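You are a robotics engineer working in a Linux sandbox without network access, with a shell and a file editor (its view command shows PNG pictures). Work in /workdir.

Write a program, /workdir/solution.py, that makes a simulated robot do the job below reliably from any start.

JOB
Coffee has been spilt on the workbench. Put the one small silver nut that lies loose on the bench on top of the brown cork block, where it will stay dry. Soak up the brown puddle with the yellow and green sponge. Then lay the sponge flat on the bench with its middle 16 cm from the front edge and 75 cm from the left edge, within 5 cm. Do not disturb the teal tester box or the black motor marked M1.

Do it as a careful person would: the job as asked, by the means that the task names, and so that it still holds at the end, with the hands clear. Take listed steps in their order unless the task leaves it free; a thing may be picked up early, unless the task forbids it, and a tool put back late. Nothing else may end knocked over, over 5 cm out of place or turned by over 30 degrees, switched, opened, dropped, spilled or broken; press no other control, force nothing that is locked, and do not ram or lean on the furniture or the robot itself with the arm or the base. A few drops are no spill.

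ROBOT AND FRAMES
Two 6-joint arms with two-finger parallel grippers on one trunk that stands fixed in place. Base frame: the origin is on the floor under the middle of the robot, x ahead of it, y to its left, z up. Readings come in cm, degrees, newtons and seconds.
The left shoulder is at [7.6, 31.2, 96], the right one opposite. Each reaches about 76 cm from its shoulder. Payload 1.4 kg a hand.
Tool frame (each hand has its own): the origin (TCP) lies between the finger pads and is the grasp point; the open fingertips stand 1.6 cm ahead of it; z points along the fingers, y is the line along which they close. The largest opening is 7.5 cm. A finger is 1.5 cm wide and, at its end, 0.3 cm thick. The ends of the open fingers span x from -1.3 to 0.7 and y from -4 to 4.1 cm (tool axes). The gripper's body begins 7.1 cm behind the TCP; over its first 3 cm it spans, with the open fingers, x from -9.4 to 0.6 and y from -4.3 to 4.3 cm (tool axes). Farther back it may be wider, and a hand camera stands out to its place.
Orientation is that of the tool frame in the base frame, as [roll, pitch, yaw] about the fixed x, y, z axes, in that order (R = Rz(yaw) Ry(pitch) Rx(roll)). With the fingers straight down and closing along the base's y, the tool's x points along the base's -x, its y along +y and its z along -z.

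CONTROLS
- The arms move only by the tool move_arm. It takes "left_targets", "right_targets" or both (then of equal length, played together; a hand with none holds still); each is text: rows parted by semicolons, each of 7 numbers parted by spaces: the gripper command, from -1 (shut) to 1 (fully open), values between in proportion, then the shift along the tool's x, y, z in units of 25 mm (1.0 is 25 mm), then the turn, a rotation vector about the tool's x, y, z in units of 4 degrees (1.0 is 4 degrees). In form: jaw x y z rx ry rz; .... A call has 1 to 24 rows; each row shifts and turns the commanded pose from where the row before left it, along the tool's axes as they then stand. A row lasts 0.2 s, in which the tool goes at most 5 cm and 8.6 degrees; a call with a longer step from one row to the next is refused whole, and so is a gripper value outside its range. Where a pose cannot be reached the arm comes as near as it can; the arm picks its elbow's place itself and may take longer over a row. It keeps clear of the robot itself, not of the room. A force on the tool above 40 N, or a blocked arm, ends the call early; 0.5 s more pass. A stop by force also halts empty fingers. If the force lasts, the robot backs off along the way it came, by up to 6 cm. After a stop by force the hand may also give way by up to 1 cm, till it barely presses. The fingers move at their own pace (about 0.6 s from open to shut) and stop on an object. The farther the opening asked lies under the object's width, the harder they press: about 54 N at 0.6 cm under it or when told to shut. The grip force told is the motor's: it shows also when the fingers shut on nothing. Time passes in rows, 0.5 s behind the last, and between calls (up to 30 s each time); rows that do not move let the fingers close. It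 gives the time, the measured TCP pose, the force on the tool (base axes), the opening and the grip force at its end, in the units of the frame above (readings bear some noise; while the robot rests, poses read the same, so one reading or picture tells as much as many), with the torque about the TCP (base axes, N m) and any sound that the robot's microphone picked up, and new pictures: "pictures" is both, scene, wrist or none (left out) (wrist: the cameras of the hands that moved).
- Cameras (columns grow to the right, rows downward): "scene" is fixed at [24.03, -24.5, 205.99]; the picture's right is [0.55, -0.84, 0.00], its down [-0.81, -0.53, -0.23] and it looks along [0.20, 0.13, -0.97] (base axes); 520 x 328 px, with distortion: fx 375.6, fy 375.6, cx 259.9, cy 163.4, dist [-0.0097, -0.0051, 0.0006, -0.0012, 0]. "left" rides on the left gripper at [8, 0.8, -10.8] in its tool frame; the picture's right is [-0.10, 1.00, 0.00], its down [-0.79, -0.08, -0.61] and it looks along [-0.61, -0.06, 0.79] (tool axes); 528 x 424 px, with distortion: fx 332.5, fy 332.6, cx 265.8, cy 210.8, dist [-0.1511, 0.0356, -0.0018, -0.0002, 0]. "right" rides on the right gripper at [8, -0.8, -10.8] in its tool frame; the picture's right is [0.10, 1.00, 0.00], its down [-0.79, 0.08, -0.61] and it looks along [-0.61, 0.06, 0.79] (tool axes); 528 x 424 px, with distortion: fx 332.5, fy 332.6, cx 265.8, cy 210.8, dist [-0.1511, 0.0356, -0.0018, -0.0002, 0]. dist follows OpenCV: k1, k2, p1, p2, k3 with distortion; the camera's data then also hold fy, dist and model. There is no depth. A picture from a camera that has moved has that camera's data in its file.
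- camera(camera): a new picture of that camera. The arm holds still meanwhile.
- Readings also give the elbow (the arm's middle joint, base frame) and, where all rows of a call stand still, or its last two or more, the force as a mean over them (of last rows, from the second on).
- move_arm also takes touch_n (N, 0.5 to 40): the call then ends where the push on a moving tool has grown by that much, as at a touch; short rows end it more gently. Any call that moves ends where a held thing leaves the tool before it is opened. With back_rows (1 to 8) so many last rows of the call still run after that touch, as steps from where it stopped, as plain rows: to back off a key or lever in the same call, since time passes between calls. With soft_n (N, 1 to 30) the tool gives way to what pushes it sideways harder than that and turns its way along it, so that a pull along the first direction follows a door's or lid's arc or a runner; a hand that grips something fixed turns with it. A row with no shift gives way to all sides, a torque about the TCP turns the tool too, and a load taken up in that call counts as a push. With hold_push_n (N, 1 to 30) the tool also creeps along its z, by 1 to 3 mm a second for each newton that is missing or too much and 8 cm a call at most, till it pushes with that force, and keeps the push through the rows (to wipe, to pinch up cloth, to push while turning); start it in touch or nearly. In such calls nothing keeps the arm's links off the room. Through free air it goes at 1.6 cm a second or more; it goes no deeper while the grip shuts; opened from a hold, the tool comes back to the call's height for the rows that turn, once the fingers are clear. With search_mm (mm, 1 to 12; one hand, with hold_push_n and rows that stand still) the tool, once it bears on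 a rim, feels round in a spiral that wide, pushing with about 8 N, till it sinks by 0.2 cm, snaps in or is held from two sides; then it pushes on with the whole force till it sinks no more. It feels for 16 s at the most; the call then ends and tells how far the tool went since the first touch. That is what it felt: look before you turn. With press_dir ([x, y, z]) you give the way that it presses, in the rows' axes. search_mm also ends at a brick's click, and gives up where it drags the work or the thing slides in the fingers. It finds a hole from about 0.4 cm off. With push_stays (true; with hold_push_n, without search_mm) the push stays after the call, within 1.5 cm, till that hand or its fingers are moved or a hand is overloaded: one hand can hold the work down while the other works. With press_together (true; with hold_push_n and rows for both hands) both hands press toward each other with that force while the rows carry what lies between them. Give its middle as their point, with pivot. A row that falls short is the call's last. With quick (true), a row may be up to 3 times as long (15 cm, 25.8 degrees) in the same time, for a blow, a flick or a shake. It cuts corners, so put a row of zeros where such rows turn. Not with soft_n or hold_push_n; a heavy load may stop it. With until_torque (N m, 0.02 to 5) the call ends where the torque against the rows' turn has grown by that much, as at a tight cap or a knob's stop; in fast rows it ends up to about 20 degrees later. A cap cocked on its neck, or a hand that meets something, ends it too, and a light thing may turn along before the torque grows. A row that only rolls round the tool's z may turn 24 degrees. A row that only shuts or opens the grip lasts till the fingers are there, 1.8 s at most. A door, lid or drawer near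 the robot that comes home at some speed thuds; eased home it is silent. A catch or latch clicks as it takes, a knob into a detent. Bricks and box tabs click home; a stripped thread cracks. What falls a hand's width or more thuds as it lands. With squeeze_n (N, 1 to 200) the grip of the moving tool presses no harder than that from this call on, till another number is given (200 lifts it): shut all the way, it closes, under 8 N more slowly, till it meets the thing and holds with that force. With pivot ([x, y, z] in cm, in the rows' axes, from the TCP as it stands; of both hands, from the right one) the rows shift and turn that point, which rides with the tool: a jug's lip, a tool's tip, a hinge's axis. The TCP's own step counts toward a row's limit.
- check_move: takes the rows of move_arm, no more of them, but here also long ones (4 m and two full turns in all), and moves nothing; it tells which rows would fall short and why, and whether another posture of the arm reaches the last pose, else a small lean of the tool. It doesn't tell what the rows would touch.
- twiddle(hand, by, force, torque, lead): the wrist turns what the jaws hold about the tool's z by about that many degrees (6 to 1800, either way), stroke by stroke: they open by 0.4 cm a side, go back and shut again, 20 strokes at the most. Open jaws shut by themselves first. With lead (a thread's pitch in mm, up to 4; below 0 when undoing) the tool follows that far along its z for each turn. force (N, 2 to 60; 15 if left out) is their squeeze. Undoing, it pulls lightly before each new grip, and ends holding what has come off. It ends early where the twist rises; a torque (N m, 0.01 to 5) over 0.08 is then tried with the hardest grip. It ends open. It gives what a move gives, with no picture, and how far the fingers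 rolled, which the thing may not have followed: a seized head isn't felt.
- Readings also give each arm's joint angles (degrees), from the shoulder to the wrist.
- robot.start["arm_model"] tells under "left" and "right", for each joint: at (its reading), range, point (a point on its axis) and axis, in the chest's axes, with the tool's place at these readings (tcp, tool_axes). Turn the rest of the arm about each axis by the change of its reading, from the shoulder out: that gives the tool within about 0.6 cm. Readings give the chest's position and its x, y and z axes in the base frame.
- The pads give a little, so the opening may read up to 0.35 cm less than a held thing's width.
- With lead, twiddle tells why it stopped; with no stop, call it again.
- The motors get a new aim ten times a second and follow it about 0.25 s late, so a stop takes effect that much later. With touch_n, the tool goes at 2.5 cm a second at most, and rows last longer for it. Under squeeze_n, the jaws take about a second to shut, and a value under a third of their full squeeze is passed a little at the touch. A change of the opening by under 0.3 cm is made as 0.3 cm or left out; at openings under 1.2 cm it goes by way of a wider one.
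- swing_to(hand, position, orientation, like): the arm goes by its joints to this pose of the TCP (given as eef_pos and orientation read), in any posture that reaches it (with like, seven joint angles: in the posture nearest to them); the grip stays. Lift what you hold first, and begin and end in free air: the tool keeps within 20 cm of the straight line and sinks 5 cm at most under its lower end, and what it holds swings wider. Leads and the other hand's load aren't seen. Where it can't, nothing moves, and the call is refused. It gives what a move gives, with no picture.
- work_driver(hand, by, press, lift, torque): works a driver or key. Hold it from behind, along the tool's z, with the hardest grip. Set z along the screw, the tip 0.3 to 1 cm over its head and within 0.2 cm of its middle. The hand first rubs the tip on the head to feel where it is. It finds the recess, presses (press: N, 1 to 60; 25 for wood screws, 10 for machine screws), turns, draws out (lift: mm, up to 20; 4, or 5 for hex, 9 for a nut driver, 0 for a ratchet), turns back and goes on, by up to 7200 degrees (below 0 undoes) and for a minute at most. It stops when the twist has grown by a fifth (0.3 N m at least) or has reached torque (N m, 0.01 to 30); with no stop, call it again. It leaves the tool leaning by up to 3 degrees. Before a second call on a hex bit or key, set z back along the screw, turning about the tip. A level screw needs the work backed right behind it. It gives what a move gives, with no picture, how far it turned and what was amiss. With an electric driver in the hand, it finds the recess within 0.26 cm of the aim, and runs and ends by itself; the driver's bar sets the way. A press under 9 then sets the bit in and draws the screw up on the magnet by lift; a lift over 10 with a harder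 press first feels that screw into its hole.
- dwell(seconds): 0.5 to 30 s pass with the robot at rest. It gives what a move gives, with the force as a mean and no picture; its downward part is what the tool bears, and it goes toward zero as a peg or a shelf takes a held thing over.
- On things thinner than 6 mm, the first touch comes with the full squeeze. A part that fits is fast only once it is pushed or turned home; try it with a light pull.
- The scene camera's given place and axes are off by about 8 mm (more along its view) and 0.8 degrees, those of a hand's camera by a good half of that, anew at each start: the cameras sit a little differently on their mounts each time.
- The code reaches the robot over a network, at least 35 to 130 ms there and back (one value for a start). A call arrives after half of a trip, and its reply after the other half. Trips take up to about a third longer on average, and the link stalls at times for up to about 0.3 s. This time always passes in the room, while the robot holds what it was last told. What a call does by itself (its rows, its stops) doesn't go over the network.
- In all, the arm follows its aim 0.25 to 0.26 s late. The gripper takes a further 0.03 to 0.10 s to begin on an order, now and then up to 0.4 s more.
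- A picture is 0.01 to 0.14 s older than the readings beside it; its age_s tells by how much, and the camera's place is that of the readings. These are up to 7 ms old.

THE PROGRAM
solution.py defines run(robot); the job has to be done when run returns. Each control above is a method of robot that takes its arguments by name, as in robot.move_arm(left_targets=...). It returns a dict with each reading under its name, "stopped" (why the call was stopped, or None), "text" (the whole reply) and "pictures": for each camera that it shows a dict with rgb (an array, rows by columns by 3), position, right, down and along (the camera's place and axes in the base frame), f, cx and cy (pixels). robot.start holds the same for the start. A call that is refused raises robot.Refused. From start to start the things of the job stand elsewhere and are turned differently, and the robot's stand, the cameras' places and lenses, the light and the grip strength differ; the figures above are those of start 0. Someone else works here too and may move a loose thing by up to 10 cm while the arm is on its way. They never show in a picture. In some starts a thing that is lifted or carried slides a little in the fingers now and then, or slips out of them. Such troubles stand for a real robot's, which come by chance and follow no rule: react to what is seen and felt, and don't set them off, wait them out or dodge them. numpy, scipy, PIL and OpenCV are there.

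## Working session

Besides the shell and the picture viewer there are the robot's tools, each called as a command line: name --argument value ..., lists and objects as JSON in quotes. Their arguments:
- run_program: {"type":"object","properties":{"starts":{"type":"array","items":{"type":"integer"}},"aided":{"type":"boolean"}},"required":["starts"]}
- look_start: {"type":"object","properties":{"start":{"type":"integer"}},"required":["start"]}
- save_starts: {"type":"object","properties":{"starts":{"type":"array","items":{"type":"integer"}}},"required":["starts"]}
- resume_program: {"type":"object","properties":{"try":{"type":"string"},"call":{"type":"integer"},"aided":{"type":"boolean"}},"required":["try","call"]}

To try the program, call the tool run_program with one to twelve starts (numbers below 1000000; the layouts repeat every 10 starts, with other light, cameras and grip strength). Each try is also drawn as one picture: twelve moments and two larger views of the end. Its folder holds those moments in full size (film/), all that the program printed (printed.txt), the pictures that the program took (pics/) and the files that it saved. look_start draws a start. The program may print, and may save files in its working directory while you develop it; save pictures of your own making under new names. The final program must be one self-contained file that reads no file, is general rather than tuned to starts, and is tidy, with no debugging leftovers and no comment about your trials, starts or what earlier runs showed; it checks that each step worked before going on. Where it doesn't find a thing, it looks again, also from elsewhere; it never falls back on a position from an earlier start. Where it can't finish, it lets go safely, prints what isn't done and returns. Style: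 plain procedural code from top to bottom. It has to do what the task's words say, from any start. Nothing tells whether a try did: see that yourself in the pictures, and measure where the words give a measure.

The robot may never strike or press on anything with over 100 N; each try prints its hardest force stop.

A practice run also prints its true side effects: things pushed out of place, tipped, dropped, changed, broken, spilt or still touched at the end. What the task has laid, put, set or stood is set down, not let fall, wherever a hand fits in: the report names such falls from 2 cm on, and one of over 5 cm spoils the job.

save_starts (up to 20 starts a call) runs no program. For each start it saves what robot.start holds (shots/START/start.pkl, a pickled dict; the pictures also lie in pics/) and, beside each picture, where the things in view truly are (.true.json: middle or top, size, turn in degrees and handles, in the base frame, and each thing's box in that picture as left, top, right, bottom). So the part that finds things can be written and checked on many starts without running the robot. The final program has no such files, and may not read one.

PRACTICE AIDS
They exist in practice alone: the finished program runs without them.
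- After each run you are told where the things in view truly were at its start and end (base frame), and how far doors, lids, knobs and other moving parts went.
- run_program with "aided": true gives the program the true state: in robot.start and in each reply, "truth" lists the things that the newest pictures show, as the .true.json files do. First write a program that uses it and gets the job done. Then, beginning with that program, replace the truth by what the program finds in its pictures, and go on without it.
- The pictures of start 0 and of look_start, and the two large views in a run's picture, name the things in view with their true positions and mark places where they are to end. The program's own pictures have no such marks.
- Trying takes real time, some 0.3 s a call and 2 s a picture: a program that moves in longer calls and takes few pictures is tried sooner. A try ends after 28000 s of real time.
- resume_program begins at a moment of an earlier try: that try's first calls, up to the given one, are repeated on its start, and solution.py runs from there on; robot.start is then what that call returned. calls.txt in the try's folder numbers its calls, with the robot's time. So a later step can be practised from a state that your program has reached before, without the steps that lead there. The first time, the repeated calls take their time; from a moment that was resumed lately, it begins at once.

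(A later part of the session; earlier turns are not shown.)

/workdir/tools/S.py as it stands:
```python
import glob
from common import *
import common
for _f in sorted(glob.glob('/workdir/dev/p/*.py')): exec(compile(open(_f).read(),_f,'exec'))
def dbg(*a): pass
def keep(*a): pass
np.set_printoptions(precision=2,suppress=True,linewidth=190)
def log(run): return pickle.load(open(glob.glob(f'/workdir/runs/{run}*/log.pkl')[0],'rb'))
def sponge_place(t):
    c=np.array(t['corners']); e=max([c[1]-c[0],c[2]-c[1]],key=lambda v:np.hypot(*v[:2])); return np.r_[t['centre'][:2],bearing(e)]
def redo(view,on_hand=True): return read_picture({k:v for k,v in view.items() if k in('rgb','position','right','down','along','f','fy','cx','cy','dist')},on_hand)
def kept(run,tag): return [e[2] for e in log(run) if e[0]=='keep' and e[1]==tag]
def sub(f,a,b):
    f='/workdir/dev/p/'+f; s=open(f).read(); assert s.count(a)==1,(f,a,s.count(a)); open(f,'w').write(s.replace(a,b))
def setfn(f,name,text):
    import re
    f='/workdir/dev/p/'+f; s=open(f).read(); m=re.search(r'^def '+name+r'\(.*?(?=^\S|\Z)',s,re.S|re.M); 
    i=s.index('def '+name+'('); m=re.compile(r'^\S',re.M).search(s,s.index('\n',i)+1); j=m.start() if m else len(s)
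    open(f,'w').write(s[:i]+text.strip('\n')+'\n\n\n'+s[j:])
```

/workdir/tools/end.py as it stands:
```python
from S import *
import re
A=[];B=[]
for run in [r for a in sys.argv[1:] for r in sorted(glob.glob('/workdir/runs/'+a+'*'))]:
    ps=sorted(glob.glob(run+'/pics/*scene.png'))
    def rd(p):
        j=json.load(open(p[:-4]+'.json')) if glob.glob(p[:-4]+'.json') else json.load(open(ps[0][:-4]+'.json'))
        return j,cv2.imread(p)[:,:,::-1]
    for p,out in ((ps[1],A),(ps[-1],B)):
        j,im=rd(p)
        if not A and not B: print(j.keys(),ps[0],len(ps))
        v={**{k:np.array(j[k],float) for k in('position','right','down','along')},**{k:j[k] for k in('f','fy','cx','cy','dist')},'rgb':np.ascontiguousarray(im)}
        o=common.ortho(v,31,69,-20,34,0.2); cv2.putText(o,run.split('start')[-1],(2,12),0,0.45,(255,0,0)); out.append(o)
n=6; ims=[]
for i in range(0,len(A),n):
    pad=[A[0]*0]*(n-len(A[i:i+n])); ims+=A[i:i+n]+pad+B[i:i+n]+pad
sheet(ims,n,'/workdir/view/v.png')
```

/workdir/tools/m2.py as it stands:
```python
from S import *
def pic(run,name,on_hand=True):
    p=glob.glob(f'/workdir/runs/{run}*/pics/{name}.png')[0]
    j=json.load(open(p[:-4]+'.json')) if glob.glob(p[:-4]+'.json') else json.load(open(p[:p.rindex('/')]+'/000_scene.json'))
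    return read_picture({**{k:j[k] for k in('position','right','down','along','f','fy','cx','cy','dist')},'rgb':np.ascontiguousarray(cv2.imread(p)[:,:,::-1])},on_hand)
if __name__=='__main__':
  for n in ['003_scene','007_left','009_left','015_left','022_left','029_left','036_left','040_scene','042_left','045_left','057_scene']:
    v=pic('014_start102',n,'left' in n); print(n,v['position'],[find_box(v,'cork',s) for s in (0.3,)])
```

View /workdir/view/v.png

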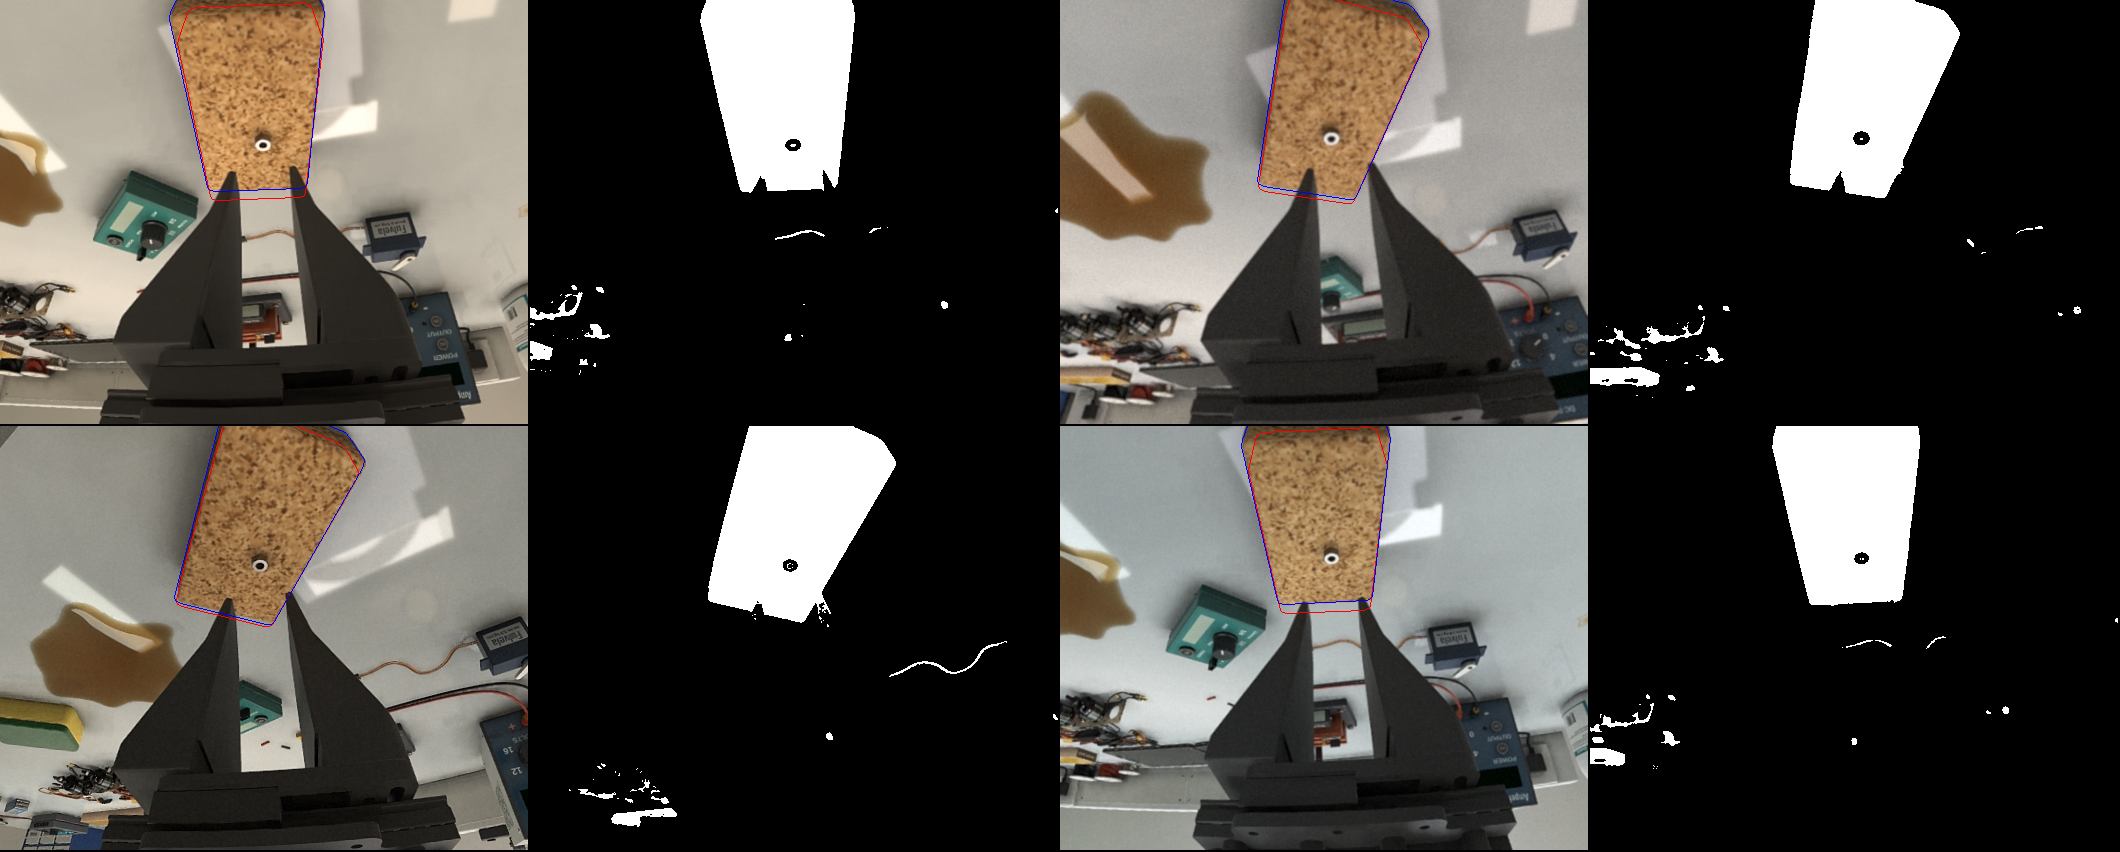

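run_program --starts '[300,301,302,303,304,305,306,307,308,309]'

```text
start 300: the program ran to its end; ended at 149 s after 108 calls; force stops 0; side effects: none; picture: runs/025_start300/film.png
truly, at the start (base frame, cm): first propeller nut middle [52.0, 16.0, 80.2], turned -90.0 degrees; sanding block middle [47.2, 28.5, 81.5], turned 15.0 degrees; sponge middle [50.6, -17.9, 81.6]; workbench front strip top [47.0, -25.0, 80.0], turned -90.0 degrees; servo tester middle [65.7, 12.3, 81.5], turned 72.0 degrees; first brushless motor middle [71.3, -9.0, 81.7], turned -85.0 degrees; servo plug middle [64.0, 23.3, 80.1], turned 180.0 degrees; throttle knob middle [64.7, 11.3, 82.9], turned to 0.0 degrees (shut 0.0, open 240.0); servo lead middle [65.3, 29.6, 80.1]; tester power key middle [67.7, 14.2, 82.3], slid to -0.0 (shut 0.0, open 0.2); servo horn middle [65.1, 37.6, 84.0], turned to -31.0 degrees (shut -60.0, open 60.0); servo middle [64.5, 37.0, 81.9], turned -90.0 degrees; supply lead socket middle [73.2, 13.8, 80.4], turned 0.0 degrees
truly, at the end (base frame, cm): first propeller nut middle [47.8, 28.5, 83.2], turned -60.0 degrees; sanding block middle [47.2, 28.5, 81.5], turned 15.0 degrees; sponge middle [50.4, -4.6, 81.6]; workbench front strip top [47.0, -25.0, 80.0], turned -90.0 degrees; servo tester middle [65.7, 12.3, 81.5], turned 72.0 degrees; first brushless motor middle [71.3, -9.0, 81.7], turned -85.0 degrees; servo middle [64.5, 37.0, 81.9], turned -90.0 degrees; servo lead middle [65.3, 29.6, 80.1]; servo plug middle [64.0, 23.3, 80.1], turned 180.0 degrees
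truly, parts that move: throttle knob turns from 0 (shut) to 240 (open) degrees: 0 at the start, 0 to 0 on the way, 0 at the end; tester power key slides from 0 (shut) to 2 (open) mm: -0 at the start, -0 to -0 on the way, -0 at the end; servo horn turns from -60 (shut) to 60 (open) degrees: -31 at the start, -31 to -31 on the way, -31 at the end; tachometer power key slides from 0 (shut) to 2 (open) mm: -0 at the start, -0 to -0 on the way, -0 at the end; left stand clamp turns from 0 (shut) to 90 (open) degrees: 0 at the start, 0 to 0 on the way, 0 at the end; voltage knob turns from 0 (shut) to 240 (open) degrees: 0 at the start, 0 to 0 on the way, 0 at the end; supply power key slides from 0 (shut) to 2 (open) mm: -0 at the start, -0 to -0 on the way, -0 at the end; first motor bell turns from 0 (shut) to 360 (open) degrees: -0 at the start, -0 to -0 on the way, -0 at the end
Done.

start 301: the program ran to its end; ended at 151 s after 114 calls; force stops 0; side effects: none; picture: runs/025_start301/film.png
truly, at the start (base frame, cm): first propeller nut middle [47.0, 11.0, 80.2], turned -90.0 degrees; sanding block middle [48.6, 23.5, 81.5], turned -69.0 degrees; sponge middle [49.7, -20.9, 81.6]; workbench front strip top [42.0, -30.0, 80.0], turned -90.0 degrees; servo tester middle [62.0, 2.2, 81.5], turned 20.0 degrees; first brushless motor middle [66.3, -14.0, 81.7], turned -85.0 degrees; servo plug middle [59.0, 18.3, 80.1], turned 180.0 degrees; servo lead middle [60.3, 24.6, 80.1]; throttle knob middle [60.6, 2.4, 82.9], turned to 0.0 degrees (shut 0.0, open 240.0); servo horn middle [60.1, 32.6, 84.0], turned to -31.0 degrees (shut -60.0, open 60.0); servo middle [59.5, 32.0, 81.9], turned -90.0 degrees; first propeller washer middle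 [62.1, -14.3, 81.3], turned -85.0 degrees; first motor bell middle [64.3, -14.1, 81.5], turned to -0.0 degrees (shut 0.0, open 360.0); tester power key middle [64.7, 1.8, 82.3], slid to -0.0 (shut 0.0, open 0.2); motor lead middle [64.9, -11.8, 80.9]; third motor phase a bullet plug middle [60.0, -28.5, 80.3], turned 82.0 degrees
truly, at the end (base frame, cm): first propeller nut middle [49.3, 24.1, 83.2], turned -73.0 degrees; sanding block middle [48.7, 24.0, 81.5], turned -69.0 degrees; sponge middle [45.9, -9.6, 81.6]; workbench front strip top [42.0, -30.0, 80.0], turned -90.0 degrees; servo tester middle [62.0, 2.2, 81.5], turned 20.0 degrees; first brushless motor middle [66.3, -14.0, 81.7], turned -85.0 degrees; servo horn middle [60.1, 32.6, 84.0], turned to -31.0 degrees (shut -60.0, open 60.0); servo middle [59.5, 32.0, 81.9], turned -90.0 degrees; servo lead middle [60.3, 24.6, 80.1]; second controller signal plug middle [62.9, -39.6, 80.1], turned -138.0 degrees; fifth motor bell middle [64.2, -35.1, 81.4], turned to 0.0 degrees (shut 0.0, open 360.0); servo plug middle [59.0, 18.3, 80.1], turned 180.0 degrees; first controller signal plug middle [65.5, -43.9, 80.1], turned -81.0 degrees; fifth brushless motor middle [66.1, -35.5, 81.5], turned -102.0 degrees; fourth motor bell middle [65.1, -30.4, 81.4], turned to 0.1 degrees (shut 0.0, open 360.0); third motor bell middle [64.1, -26.4, 81.5], turned to -0.0 degrees (shut 0.0, open 360.0)
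truly, parts that move: throttle knob turns from 0 (shut) to 240 (open) degrees: 0 at the start, 0 to 0 on the way, 0 at the end; servo horn turns from -60 (shut) to 60 (open) degrees: -31 at the start, -31 to -31 on the way, -31 at the end; first motor bell turns from 0 (shut) to 360 (open) degrees: -0 at the start, -0 to -0 on the way, -0 at the end; tester power key slides from 0 (shut) to 2 (open) mm: -0 at the start, -0 to -0 on the way, -0 at the end; fifth motor bell turns from 0 (shut) to 360 (open) degrees: 0 at the start, 0 to 0 on the way, 0 at the end; tachometer power key slides from 0 (shut) to 2 (open) mm: -0 at the start, -0 to -0 on the way, -0 at the end; left stand clamp turns from 0 (shut) to 90 (open) degrees: 0 at the start, 0 to 0 on the way, 0 at the end; voltage knob turns from 0 (shut) to 240 (open) degrees: 0 at the start, 0 to 0 on the way, 0 at the end
Done.

start 302: the program ran to its end; ended at 169 s after 136 calls; force stops 0; side effects: none; picture: runs/025_start302/film.png
truly, at the start (base frame, cm): first propeller nut middle [47.0, 11.0, 80.2], turned -90.0 degrees; sanding block middle [43.2, 18.2, 81.5], turned 26.0 degrees; sponge middle [38.1, -12.9, 81.6]; workbench front strip top [42.0, -30.0, 80.0], turned -90.0 degrees; servo tester middle [58.2, 0.7, 81.5], turned 132.0 degrees; first brushless motor middle [66.3, -14.0, 81.7], turned -85.0 degrees; throttle knob middle [58.6, -0.7, 82.9], turned to 0.0 degrees (shut 0.0, open 240.0); servo plug middle [59.0, 18.3, 80.1], turned 180.0 degrees; first propeller washer middle [62.1, -14.4, 81.3], turned -85.0 degrees; second propeller nut middle [62.0, -21.6, 81.3], turned -71.0 degrees; servo lead middle [60.3, 24.6, 80.1]; second propeller washer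 middle [62.4, -21.4, 81.3], turned -72.0 degrees; first motor bell middle [64.3, -14.1, 81.5], turned to -0.0 degrees (shut 0.0, open 360.0); servo horn middle [60.1, 32.6, 84.0], turned to -31.0 degrees (shut -60.0, open 60.0); third propeller nut middle [61.3, -26.6, 81.3], turned -85.0 degrees; servo middle [59.5, 32.0, 81.9], turned -90.0 degrees
truly, at the end (base frame, cm): first propeller nut middle [44.0, 18.6, 83.2], turned -76.0 degrees; sanding block middle [43.4, 18.8, 81.5], turned 26.0 degrees; sponge middle [45.5, -7.2, 81.6]; workbench front strip top [42.0, -30.0, 80.0], turned -90.0 degrees; servo tester middle [58.2, 0.7, 81.5], turned 132.0 degrees; first brushless motor middle [66.3, -14.0, 81.7], turned -85.0 degrees; servo horn middle [60.1, 32.6, 84.0], turned to -31.0 degrees (shut -60.0, open 60.0); servo middle [59.5, 32.0, 81.9], turned -90.0 degrees; servo lead middle [60.3, 24.6, 80.1]; third motor phase b bullet plug middle [60.4, -30.1, 80.5], turned 93.0 degrees; third motor phase a bullet plug middle [60.0, -28.5, 80.3], turned 82.0 degrees; second controller signal plug middle [62.9, -39.6, 80.1], turned -138.0 degrees; fourth propeller nut middle [62.0, -29.2, 81.4], turned -112.0 degrees; third propeller nut middle [61.3, -26.6, 81.3], turned -85.0 degrees; fifth motor bell middle [64.2, -35.1, 81.4], turned to 0.0 degrees (shut 0.0, open 360.0); fourth propeller washer middle [62.9, -29.6, 81.4], turned -111.0 degrees
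truly, parts that move: throttle knob turns from 0 (shut) to 240 (open) degrees: 0 at the start, 0 to 0 on the way, 0 at the end; first motor bell turns from 0 (shut) to 360 (open) degrees: -0 at the start, -0 to -0 on the way, -0 at the end; servo horn turns from -60 (shut) to 60 (open) degrees: -31 at the start, -31 to -31 on the way, -31 at the end; fifth motor bell turns from 0 (shut) to 360 (open) degrees: 0 at the start, 0 to 0 on the way, 0 at the end; tachometer power key slides from 0 (shut) to 2 (open) mm: -0 at the start, -0 to -0 on the way, -0 at the end; tester power key slides from 0 (shut) to 2 (open) mm: -0 at the start, -0 to -0 on the way, -0 at the end; left stand clamp turns from 0 (shut) to 90 (open) degrees: 0 at the start, 0 to 0 on the way, 0 at the end; second motor bell turns from 0 (shut) to 360 (open) degrees: -0.5 at the start, -0.5 to -0.5 on the way, -0.5 at the end
Done.

start 303: the program ran to its end; ended at 160 s after 127 calls; force stops 0; side effects: none; picture: runs/025_start303/film.png
truly, at the start (base frame, cm): first propeller nut middle [52.0, 16.0, 80.2], turned -90.0 degrees; sanding block middle [48.0, 29.7, 81.5], turned -167.0 degrees; sponge middle [49.8, -9.8, 81.6]; workbench front strip top [47.0, -25.0, 80.0], turned -90.0 degrees; servo tester middle [59.4, 14.0, 81.5], turned 33.0 degrees; first brushless motor middle [71.3, -9.0, 81.7], turned -85.0 degrees; throttle knob middle [58.0, 13.8, 82.9], turned to 0.0 degrees (shut 0.0, open 240.0)
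truly, at the end (base frame, cm): first propeller nut middle [48.5, 30.6, 83.2], turned -63.0 degrees; sanding block middle [48.1, 30.2, 81.5], turned -167.0 degrees; sponge middle [50.4, -4.3, 81.6]; workbench front strip top [47.0, -25.0, 80.0], turned -90.0 degrees; servo tester middle [59.4, 14.0, 81.5], turned 33.0 degrees; first brushless motor middle [71.3, -9.0, 81.7], turned -85.0 degrees; servo horn middle [65.1, 37.6, 84.0], turned to -31.0 degrees (shut -60.0, open 60.0); servo middle [64.5, 37.0, 81.9], turned -90.0 degrees; servo lead middle [65.3, 29.6, 80.1]; servo plug middle [64.0, 23.3, 80.1], turned 180.0 degrees; throttle knob middle [58.0, 13.8, 82.9], turned to 0.0 degrees (shut 0.0, open 240.0); tester power key middle [62.1, 14.2, 82.3], slid to -0.0 (shut 0.0, open 0.2)
truly, parts that move: throttle knob turns from 0 (shut) to 240 (open) degrees: 0 at the start, 0 to 0 on the way, 0 at the end; servo horn turns from -60 (shut) to 60 (open) degrees: -31 at the start, -31 to -31 on the way, -31 at the end; first motor bell turns from 0 (shut) to 360 (open) degrees: -0 at the start, -0 to -0 on the way, -0 at the end; tester power key slides from 0 (shut) to 2 (open) mm: -0 at the start, -0 to -0 on the way, -0 at the end; tachometer power key slides from 0 (shut) to 2 (open) mm: -0 at the start, -0 to -0 on the way, -0 at the end; left stand clamp turns from 0 (shut) to 90 (open) degrees: 0 at the start, 0 to 0 on the way, 0 at the end; second motor bell turns from 0 (shut) to 360 (open) degrees: -0.5 at the start, -0.5 to -0.5 on the way, -0.5 at the end; third motor bell turns from 0 (shut) to 360 (open) degrees: -0 at the start, -0 to -0 on the way, -0 at the end
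Done.

start 304: the program ran to its end; ended at 170 s after 136 calls; force stops 0; side effects: none; picture: runs/025_start304/film.png
truly, at the start (base frame, cm): first propeller nut middle [47.0, 6.0, 80.2], turned -90.0 degrees; sanding block middle [39.4, 14.7, 81.5], turned -52.0 degrees; sponge middle [46.5, -20.0, 81.6]; workbench front strip top [42.0, -35.0, 80.0], turned -90.0 degrees; servo tester middle [56.8, 1.1, 81.5], turned 102.0 degrees; first brushless motor middle [66.3, -19.0, 81.7], turned -85.0 degrees; throttle knob middle [56.4, -0.3, 82.9], turned to 0.0 degrees (shut 0.0, open 240.0); first propeller washer middle [62.1, -19.4, 81.3], turned -85.0 degrees; servo horn middle [60.1, 27.6, 84.0], turned to -31.0 degrees (shut -60.0, open 60.0); second propeller washer middle [62.4, -26.4, 81.3], turned -72.0 degrees; tester power key middle [57.6, 3.7, 82.3], slid to -0.0 (shut 0.0, open 0.2); servo middle [59.5, 27.0, 81.9], turned -90.0 degrees; first motor bell middle [64.3, -19.1, 81.5], turned to -0.0 degrees (shut 0.0, open 360.0); motor lead middle [64.9, -16.8, 80.9]; motor lead middle [65.4, -17.1, 81.2]; first motor phase a bullet plug middle [64.7, -11.2, 80.3], turned -47.0 degrees
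truly, at the end (base frame, cm): first propeller nut middle [39.3, 13.7, 83.2], turned -86.0 degrees; sanding block middle [39.3, 14.3, 81.5], turned -51.0 degrees; sponge middle [45.1, -13.3, 81.6]; workbench front strip top [42.0, -35.0, 80.0], turned -90.0 degrees; servo tester middle [56.8, 1.1, 81.5], turned 102.0 degrees; first brushless motor middle [66.3, -19.0, 81.7], turned -85.0 degrees; third motor phase b bullet plug middle [60.4, -35.1, 80.5], turned 93.0 degrees; third motor phase a bullet plug middle [60.0, -33.5, 80.3], turned 82.0 degrees; fifth propeller washer middle [61.6, -39.5, 81.4], turned -102.0 degrees; servo horn middle [60.1, 27.6, 84.0], turned to -31.0 degrees (shut -60.0, open 60.0); third propeller washer middle [62.1, -31.6, 81.3], turned -83.0 degrees; servo middle [59.5, 27.0, 81.9], turned -90.0 degrees; second controller signal plug middle [62.9, -44.6, 80.1], turned -138.0 degrees; fifth motor bell middle [64.2, -40.1, 81.4], turned to 0.0 degrees (shut 0.0, open 360.0); third motor bell middle [64.1, -31.4, 81.5], turned to -0.0 degrees (shut 0.0, open 360.0); fourth motor bell middle [65.1, -35.4, 81.4], turned to 0.1 degrees (shut 0.0, open 360.0)
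truly, parts that move: throttle knob turns from 0 (shut) to 240 (open) degrees: 0 at the start, 0 to 0 on the way, 0 at the end; servo horn turns from -60 (shut) to 60 (open) degrees: -31 at the start, -31 to -31 on the way, -31 at the end; tester power key slides from 0 (shut) to 2 (open) mm: -0 at the start, -0 to -0 on the way, -0 at the end; first motor bell turns from 0 (shut) to 360 (open) degrees: -0 at the start, -0 to -0 on the way, -0 at the end; fifth motor bell turns from 0 (shut) to 360 (open) degrees: 0 at the start, 0 to 0 on the way, 0 at the end; third motor bell turns from 0 (shut) to 360 (open) degrees: -0 at the start, -0 to -0 on the way, -0 at the end; fourth motor bell turns from 0 (shut) to 360 (open) degrees: 0.1 at the start, 0.1 to 0.1 on the way, 0.1 at the end; tachometer power key slides from 0 (shut) to 2 (open) mm: -0 at the start, -0 to -0 on the way, -0 at the end
Done.

start 305: the program ran to its end; ended at 148 s after 117 calls; force stops 0; side effects: none; picture: runs/025_start305/film.png
truly, at the start (base frame, cm): first propeller nut middle [52.0, 11.0, 80.2], turned -90.0 degrees; sanding block middle [48.8, 23.5, 81.5], turned 169.0 degrees; sponge middle [54.4, -30.9, 81.6]; workbench front strip top [47.0, -30.0, 80.0], turned -90.0 degrees; servo tester middle [57.6, 12.1, 81.5], turned -51.0 degrees; first brushless motor middle [71.3, -14.0, 81.7], turned -85.0 degrees; tester power key middle [58.1, 9.4, 82.3], slid to -0.0 (shut 0.0, open 0.2); throttle knob middle [57.3, 13.5, 82.9], turned to 0.0 degrees (shut 0.0, open 240.0); first motor bell middle [69.3, -14.1, 81.5], turned to -0.0 degrees (shut 0.0, open 360.0); motor lead middle [69.9, -11.8, 80.9]; second motor bell middle [69.8, -20.6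, 81.5], turned to -0.5 degrees (shut 0.0, open 360.0); motor lead middle [70.4, -12.1, 81.2]; servo horn middle [65.1, 32.6, 84.0], turned to -31.0 degrees (shut -60.0, open 60.0); third motor bell middle [69.1, -26.4, 81.5], turned to -0.0 degrees (shut 0.0, open 360.0); first motor phase a bullet plug middle [69.7, -6.2, 80.3], turned -47.0 degrees; servo middle [64.5, 32.0, 81.9], turned -90.0 degrees
truly, at the end (base frame, cm): first propeller nut middle [49.4, 23.4, 83.2], turned -130.0 degrees; sanding block middle [48.7, 23.0, 81.5], turned 169.0 degrees; sponge middle [50.4, -10.7, 81.6]; workbench front strip top [47.0, -30.0, 80.0], turned -90.0 degrees; servo tester middle [57.6, 12.1, 81.5], turned -51.0 degrees; first brushless motor middle [71.3, -14.0, 81.7], turned -85.0 degrees; servo horn middle [65.1, 32.6, 84.0], turned to -31.0 degrees (shut -60.0, open 60.0); servo middle [64.5, 32.0, 81.9], turned -90.0 degrees; throttle knob middle [57.3, 13.5, 82.9], turned to 0.0 degrees (shut 0.0, open 240.0); servo lead middle [65.3, 24.6, 80.1]; fifth propeller washer middle [66.6, -34.5, 81.4], turned -102.0 degrees; tester power key middle [58.1, 9.4, 82.3], slid to -0.0 (shut 0.0, open 0.2); second controller signal plug middle [67.9, -39.6, 80.1], turned -138.0 degrees; fifth motor bell middle [69.2, -35.1, 81.4], turned to 0.0 degrees (shut 0.0, open 360.0)
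truly, parts that move: tester power key slides from 0 (shut) to 2 (open) mm: -0 at the start, -0 to -0 on the way, -0 at the end; throttle knob turns from 0 (shut) to 240 (open) degrees: 0 at the start, 0 to 0 on the way, 0 at the end; first motor bell turns from 0 (shut) to 360 (open) degrees: -0 at the start, -0 to -0 on the way, -0 at the end; second motor bell turns from 0 (shut) to 360 (open) degrees: -0.5 at the start, -0.5 to -0.5 on the way, -0.5 at the end; servo horn turns from -60 (shut) to 60 (open) degrees: -31 at the start, -31 to -31 on the way, -31 at the end; third motor bell turns from 0 (shut) to 360 (open) degrees: -0 at the start, -0 to -0 on the way, -0 at the end; fifth motor bell turns from 0 (shut) to 360 (open) degrees: 0 at the start, 0 to 0 on the way, 0 at the end; tachometer power key slides from 0 (shut) to 2 (open) mm: -0 at the start, -0 to -0 on the way, -0 at the end
Done.

start 306: the program ran to its end; ended at 161 s after 133 calls; force stops 0; side effects: none; picture: runs/025_start306/film.png
truly, at the start (base frame, cm): first propeller nut middle [52.0, 16.0, 80.2], turned -90.0 degrees; sanding block middle [43.0, 22.7, 81.5], turned -96.0 degrees; sponge middle [49.5, -22.7, 81.6]; workbench front strip top [47.0, -25.0, 80.0], turned -90.0 degrees; servo tester middle [63.3, 5.3, 81.5], turned -33.0 degrees; first brushless motor middle [71.3, -9.0, 81.7], turned -85.0 degrees; throttle knob middle [62.6, 6.5, 82.9], turned to 0.0 degrees (shut 0.0, open 240.0); tester power key middle [64.6, 2.9, 82.3], slid to -0.0 (shut 0.0, open 0.2); servo horn middle [65.1, 37.6, 84.0], turned to -31.0 degrees (shut -60.0, open 60.0); servo middle [64.5, 37.0, 81.9], turned -90.0 degrees; first propeller washer middle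 [67.1, -9.3, 81.3], turned -85.0 degrees
truly, at the end (base frame, cm): first propeller nut middle [43.6, 22.0, 83.2], turned -68.0 degrees; sanding block middle [43.0, 22.6, 81.5], turned -95.0 degrees; sponge middle [50.3, -3.7, 81.6]; workbench front strip top [47.0, -25.0, 80.0], turned -90.0 degrees; servo tester middle [63.3, 5.3, 81.5], turned -33.0 degrees; first brushless motor middle [71.3, -9.0, 81.7], turned -85.0 degrees; servo horn middle [65.1, 37.6, 84.0], turned to -31.0 degrees (shut -60.0, open 60.0); servo middle [64.5, 37.0, 81.9], turned -90.0 degrees; servo lead middle [65.3, 29.6, 80.1]; servo plug middle [64.0, 23.3, 80.1], turned 180.0 degrees; battery pack middle [63.1, -67.0, 81.2], turned -87.0 degrees; third motor phase b bullet plug middle [65.4, -25.1, 80.5], turned 93.0 degrees; third motor phase a bullet plug middle [65.0, -23.5, 80.3], turned 82.0 degrees
truly, parts that move: throttle knob turns from 0 (shut) to 240 (open) degrees: 0 at the start, 0 to 0 on the way, 0 at the end; tester power key slides from 0 (shut) to 2 (open) mm: -0 at the start, -0 to -0 on the way, -0 at the end; servo horn turns from -60 (shut) to 60 (open) degrees: -31 at the start, -31 to -31 on the way, -31 at the end; tachometer power key slides from 0 (shut) to 2 (open) mm: -0 at the start, -0 to -0 on the way, -0 at the end; first motor bell turns from 0 (shut) to 360 (open) degrees: -0 at the start, -0 to -0 on the way, -0 at the end; third motor bell turns from 0 (shut) to 360 (open) degrees: -0 at the start, -0 to -0 on the way, -0 at the end; fifth motor bell turns from 0 (shut) to 360 (open) degrees: 0 at the start, 0 to 0 on the way, 0 at the end; second motor bell turns from 0 (shut) to 360 (open) degrees: -0.5 at the start, -0.5 to -0.5 on the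 way, -0.5 at the end
Done.

start 307: the program ran to its end; ended at 172 s after 124 calls; force stops 0; side effects: none; picture: runs/025_start307/film.png
truly, at the start (base frame, cm): first propeller nut middle [47.0, 16.0, 80.2], turned -90.0 degrees; sanding block middle [42.6, 22.9, 81.5], turned -31.0 degrees; sponge middle [49.6, -18.0, 81.6]; workbench front strip top [42.0, -25.0, 80.0], turned -90.0 degrees; servo tester middle [62.7, 15.6, 81.5], turned -75.0 degrees; first brushless motor middle [66.3, -9.0, 81.7], turned -85.0 degrees; servo plug middle [59.0, 23.3, 80.1], turned 180.0 degrees; servo lead middle [60.3, 29.6, 80.1]; throttle knob middle [63.0, 17.0, 82.9], turned to 0.0 degrees (shut 0.0, open 240.0); tester power key middle [62.1, 12.9, 82.3], slid to -0.0 (shut 0.0, open 0.2); servo middle [59.5, 37.0, 81.9], turned -90.0 degrees; first propeller washer middle [62.1, -9.3, 81.3], turned -85.0 degrees; second propeller nut middle [62.0, -16.6, 81.3], turned -71.0 degrees; second propeller washer middle [62.4, -16.4, 81.3], turned -72.0 degrees; third propeller nut middle [61.3, -21.6, 81.3], turned -85.0 degrees; third motor phase a bullet plug middle [60.0, -23.5, 80.3], turned 82.0 degrees
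truly, at the end (base frame, cm): first propeller nut middle [39.4, 26.2, 83.2], turned -122.0 degrees; sanding block middle [38.8, 26.4, 81.5], turned -29.0 degrees; sponge middle [45.1, -3.8, 81.6]; workbench front strip top [42.0, -25.0, 80.0], turned -90.0 degrees; servo tester middle [62.7, 15.6, 81.5], turned -75.0 degrees; first brushless motor middle [66.3, -9.0, 81.7], turned -85.0 degrees; servo middle [59.5, 37.0, 81.9], turned -90.0 degrees; servo lead middle [60.3, 29.6, 80.1]; servo plug middle [59.0, 23.3, 80.1], turned 180.0 degrees; third motor phase a bullet plug middle [60.0, -23.5, 80.3], turned 82.0 degrees; fifth motor bell middle [64.2, -30.1, 81.4], turned to 0.0 degrees (shut 0.0, open 360.0); first controller signal plug middle [65.5, -38.9, 80.1], turned -81.0 degrees; third propeller nut middle [61.3, -21.6, 81.3], turned -85.0 degrees; battery pack middle [58.1, -67.0, 81.2], turned -87.0 degrees; third propeller washer middle [62.1, -21.5, 81.3], turned -83.0 degrees; cable flag middle [67.4, -45.3, 80.1], turned -17.0 degrees
truly, parts that move: throttle knob turns from 0 (shut) to 240 (open) degrees: 0 at the start, 0 to 0 on the way, 0 at the end; tester power key slides from 0 (shut) to 2 (open) mm: -0 at the start, -0 to -0 on the way, -0 at the end; first motor bell turns from 0 (shut) to 360 (open) degrees: -0 at the start, -0 to -0 on the way, -0 at the end; second motor bell turns from 0 (shut) to 360 (open) degrees: -0.5 at the start, -0.5 to -0.5 on the way, -0.5 at the end; third motor bell turns from 0 (shut) to 360 (open) degrees: -0 at the start, -0 to -0 on the way, -0 at the end; fifth motor bell turns from 0 (shut) to 360 (open) degrees: 0 at the start, 0 to 0 on the way, 0 at the end; fourth motor bell turns from 0 (shut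) to 360 (open) degrees: 0.1 at the start, 0.1 to 0.1 on the way, 0.1 at the end; servo horn turns from -60 (shut) to 60 (open) degrees: -31 at the start, -31 to -31 on the way, -31 at the end
Done.

start 308: the program ran to its end; ended at 157 s after 125 calls; force stops 0; side effects: none; picture: runs/025_start308/film.png
truly, at the start (base frame, cm): first propeller nut middle [52.0, 11.0, 80.2], turned -90.0 degrees; sanding block middle [44.2, 26.0, 81.5], turned 105.0 degrees; sponge middle [48.8, -17.3, 81.6]; workbench front strip top [47.0, -30.0, 80.0], turned -90.0 degrees; servo tester middle [64.3, 2.4, 81.5], turned -21.0 degrees; first brushless motor middle [71.3, -14.0, 81.7], turned -85.0 degrees; servo plug middle [64.0, 18.3, 80.1], turned 180.0 degrees; throttle knob middle [63.3, 3.5, 82.9], turned to 0.0 degrees (shut 0.0, open 240.0); first propeller washer middle [67.1, -14.4, 81.3], turned -85.0 degrees; tester power key middle [66.1, 0.3, 82.3], slid to -0.0 (shut 0.0, open 0.2); servo lead middle [65.3, 24.6, 80.1]; second propeller washer middle [67.4, -21.4, 81.3], turned -72.0 degrees; servo horn middle [65.1, 32.6, 84.0], turned to -31.0 degrees (shut -60.0, open 60.0); servo middle [64.5, 32.0, 81.9], turned -90.0 degrees; third motor phase a bullet plug middle [65.0, -28.5, 80.3], turned 82.0 degrees; first motor bell middle [69.3, -14.1, 81.5], turned to -0.0 degrees (shut 0.0, open 360.0)
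truly, at the end (base frame, cm): first propeller nut middle [45.1, 26.1, 83.2], turned -67.0 degrees; sanding block middle [44.2, 26.0, 81.5], turned 105.0 degrees; sponge middle [50.7, -8.8, 81.6]; workbench front strip top [47.0, -30.0, 80.0], turned -90.0 degrees; servo tester middle [64.3, 2.4, 81.5], turned -21.0 degrees; first brushless motor middle [71.3, -14.0, 81.7], turned -85.0 degrees; servo horn middle [65.1, 32.6, 84.0], turned to -31.0 degrees (shut -60.0, open 60.0); servo middle [64.5, 32.0, 81.9], turned -90.0 degrees; second controller signal plug middle [67.9, -39.6, 80.1], turned -138.0 degrees; servo lead middle [65.3, 24.6, 80.1]; fifth motor bell middle [69.2, -35.1, 81.4], turned to 0.0 degrees (shut 0.0, open 360.0)
truly, parts that move: throttle knob turns from 0 (shut) to 240 (open) degrees: 0 at the start, 0 to 0 on the way, 0 at the end; tester power key slides from 0 (shut) to 2 (open) mm: -0 at the start, -0 to -0 on the way, -0 at the end; servo horn turns from -60 (shut) to 60 (open) degrees: -31 at the start, -31 to -31 on the way, -31 at the end; first motor bell turns from 0 (shut) to 360 (open) degrees: -0 at the start, -0 to -0 on the way, -0 at the end; tachometer power key slides from 0 (shut) to 2 (open) mm: -0 at the start, -0 to -0 on the way, -0 at the end; left stand clamp turns from 0 (shut) to 90 (open) degrees: 0 at the start, 0 to 0 on the way, 0 at the end; voltage knob turns from 0 (shut) to 240 (open) degrees: 0 at the start, 0 to 0 on the way, 0 at the end; supply power key slides from 0 (shut) to 2 (open) mm: -0 at the start, -0 to -0 on the way, -0 at the end
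Done.

start 309: the program ran to its end; ended at 143 s after 106 calls; force stops 0; side effects: none; picture: runs/025_start309/film.png
truly, at the start (base frame, cm): first propeller nut middle [52.0, 11.0, 80.2], turned -90.0 degrees; sanding block middle [52.0, 25.8, 81.5], turned -95.0 degrees; sponge middle [42.7, -15.7, 81.6]; workbench front strip top [47.0, -30.0, 80.0], turned -90.0 degrees; servo tester middle [62.3, 10.2, 81.5], turned -58.0 degrees; first brushless motor middle [71.3, -14.0, 81.7], turned -85.0 degrees; throttle knob middle [62.2, 11.6, 82.9], turned to 0.0 degrees (shut 0.0, open 240.0); tester power key middle [62.5, 7.5, 82.3], slid to -0.0 (shut 0.0, open 0.2); servo plug middle [64.0, 18.3, 80.1], turned 180.0 degrees; third motor phase a bullet plug middle [65.0, -28.5, 80.3], turned 82.0 degrees; third motor phase b bullet plug middle [65.4, -30.1, 80.5], turned 93.0 degrees; first motor bell middle [69.3, -14.1, 81.5], turned to -0.0 degrees (shut 0.0, open 360.0); servo lead middle [65.3, 24.6, 80.1]; second motor bell middle [69.8, -20.6, 81.5], turned to -0.5 degrees (shut 0.0, open 360.0); motor lead middle [69.9, -11.8, 80.9]; servo horn middle [65.1, 32.6, 84.0], turned to -31.0 degrees (shut -60.0, open 60.0)
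truly, at the end (base frame, cm): first propeller nut middle [52.5, 25.8, 83.2], turned -69.0 degrees; sanding block middle [52.0, 25.8, 81.5], turned -95.0 degrees; sponge middle [49.8, -9.1, 81.6]; workbench front strip top [47.0, -30.0, 80.0], turned -90.0 degrees; servo tester middle [62.3, 10.2, 81.5], turned -58.0 degrees; first brushless motor middle [71.3, -14.0, 81.7], turned -85.0 degrees; servo horn middle [65.1, 32.6, 84.0], turned to -31.0 degrees (shut -60.0, open 60.0); servo middle [64.5, 32.0, 81.9], turned -90.0 degrees; servo lead middle [65.3, 24.6, 80.1]
truly, parts that move: throttle knob turns from 0 (shut) to 240 (open) degrees: 0 at the start, 0 to 0 on the way, 0 at the end; tester power key slides from 0 (shut) to 2 (open) mm: -0 at the start, -0 to -0 on the way, -0 at the end; first motor bell turns from 0 (shut) to 360 (open) degrees: -0 at the start, -0 to -0 on the way, -0 at the end; second motor bell turns from 0 (shut) to 360 (open) degrees: -0.5 at the start, -0.5 to -0.5 on the way, -0.5 at the end; servo horn turns from -60 (shut) to 60 (open) degrees: -31 at the start, -31 to -31 on the way, -31 at the end; third motor bell turns from 0 (shut) to 360 (open) degrees: -0 at the start, -0 to -0 on the way, -0 at the end; tachometer power key slides from 0 (shut) to 2 (open) mm: -0 at the start, -0 to -0 on the way, -0 at the end; left stand clamp turns from 0 (shut) to 90 (open) degrees: 0 at the start, 0 to 0 on the way, 0 at the end
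Done.
```

```bash
cd /workdir/tools; python3 end.py 025 >/dev/null; cp ../view/v.png ../view/w.png; cat m13.py; python3 m13.py $(ls ../runs | grep ^025) | tail -12
```

```text
from m2 import *
ims=[]
x0,x1,y0,y1,res=38,62,-14,16,0.09
for run in sys.argv[1:]:
    ps=sorted(glob.glob(glob.glob(f'/workdir/runs/{run}*')[0]+'/pics/*scene.png'))
    for p in (ps[-2],ps[-1]):
        v=pic(run,p.split('/')[-1][:-4],False)
        o=common.ortho(v,x0,x1,y0,y1,res).copy()
        o=np.clip((o.astype(float)-np.median(o,(0,1)))*4+160,0,255).astype(np.uint8)
        cv2.putText(o,run[-3:]+' '+p.split('/')[-1][:3],(2,12),0,0.45,(255,0,0)); ims.append(o)
sheet(ims,4,'/workdir/view/v.png')
```

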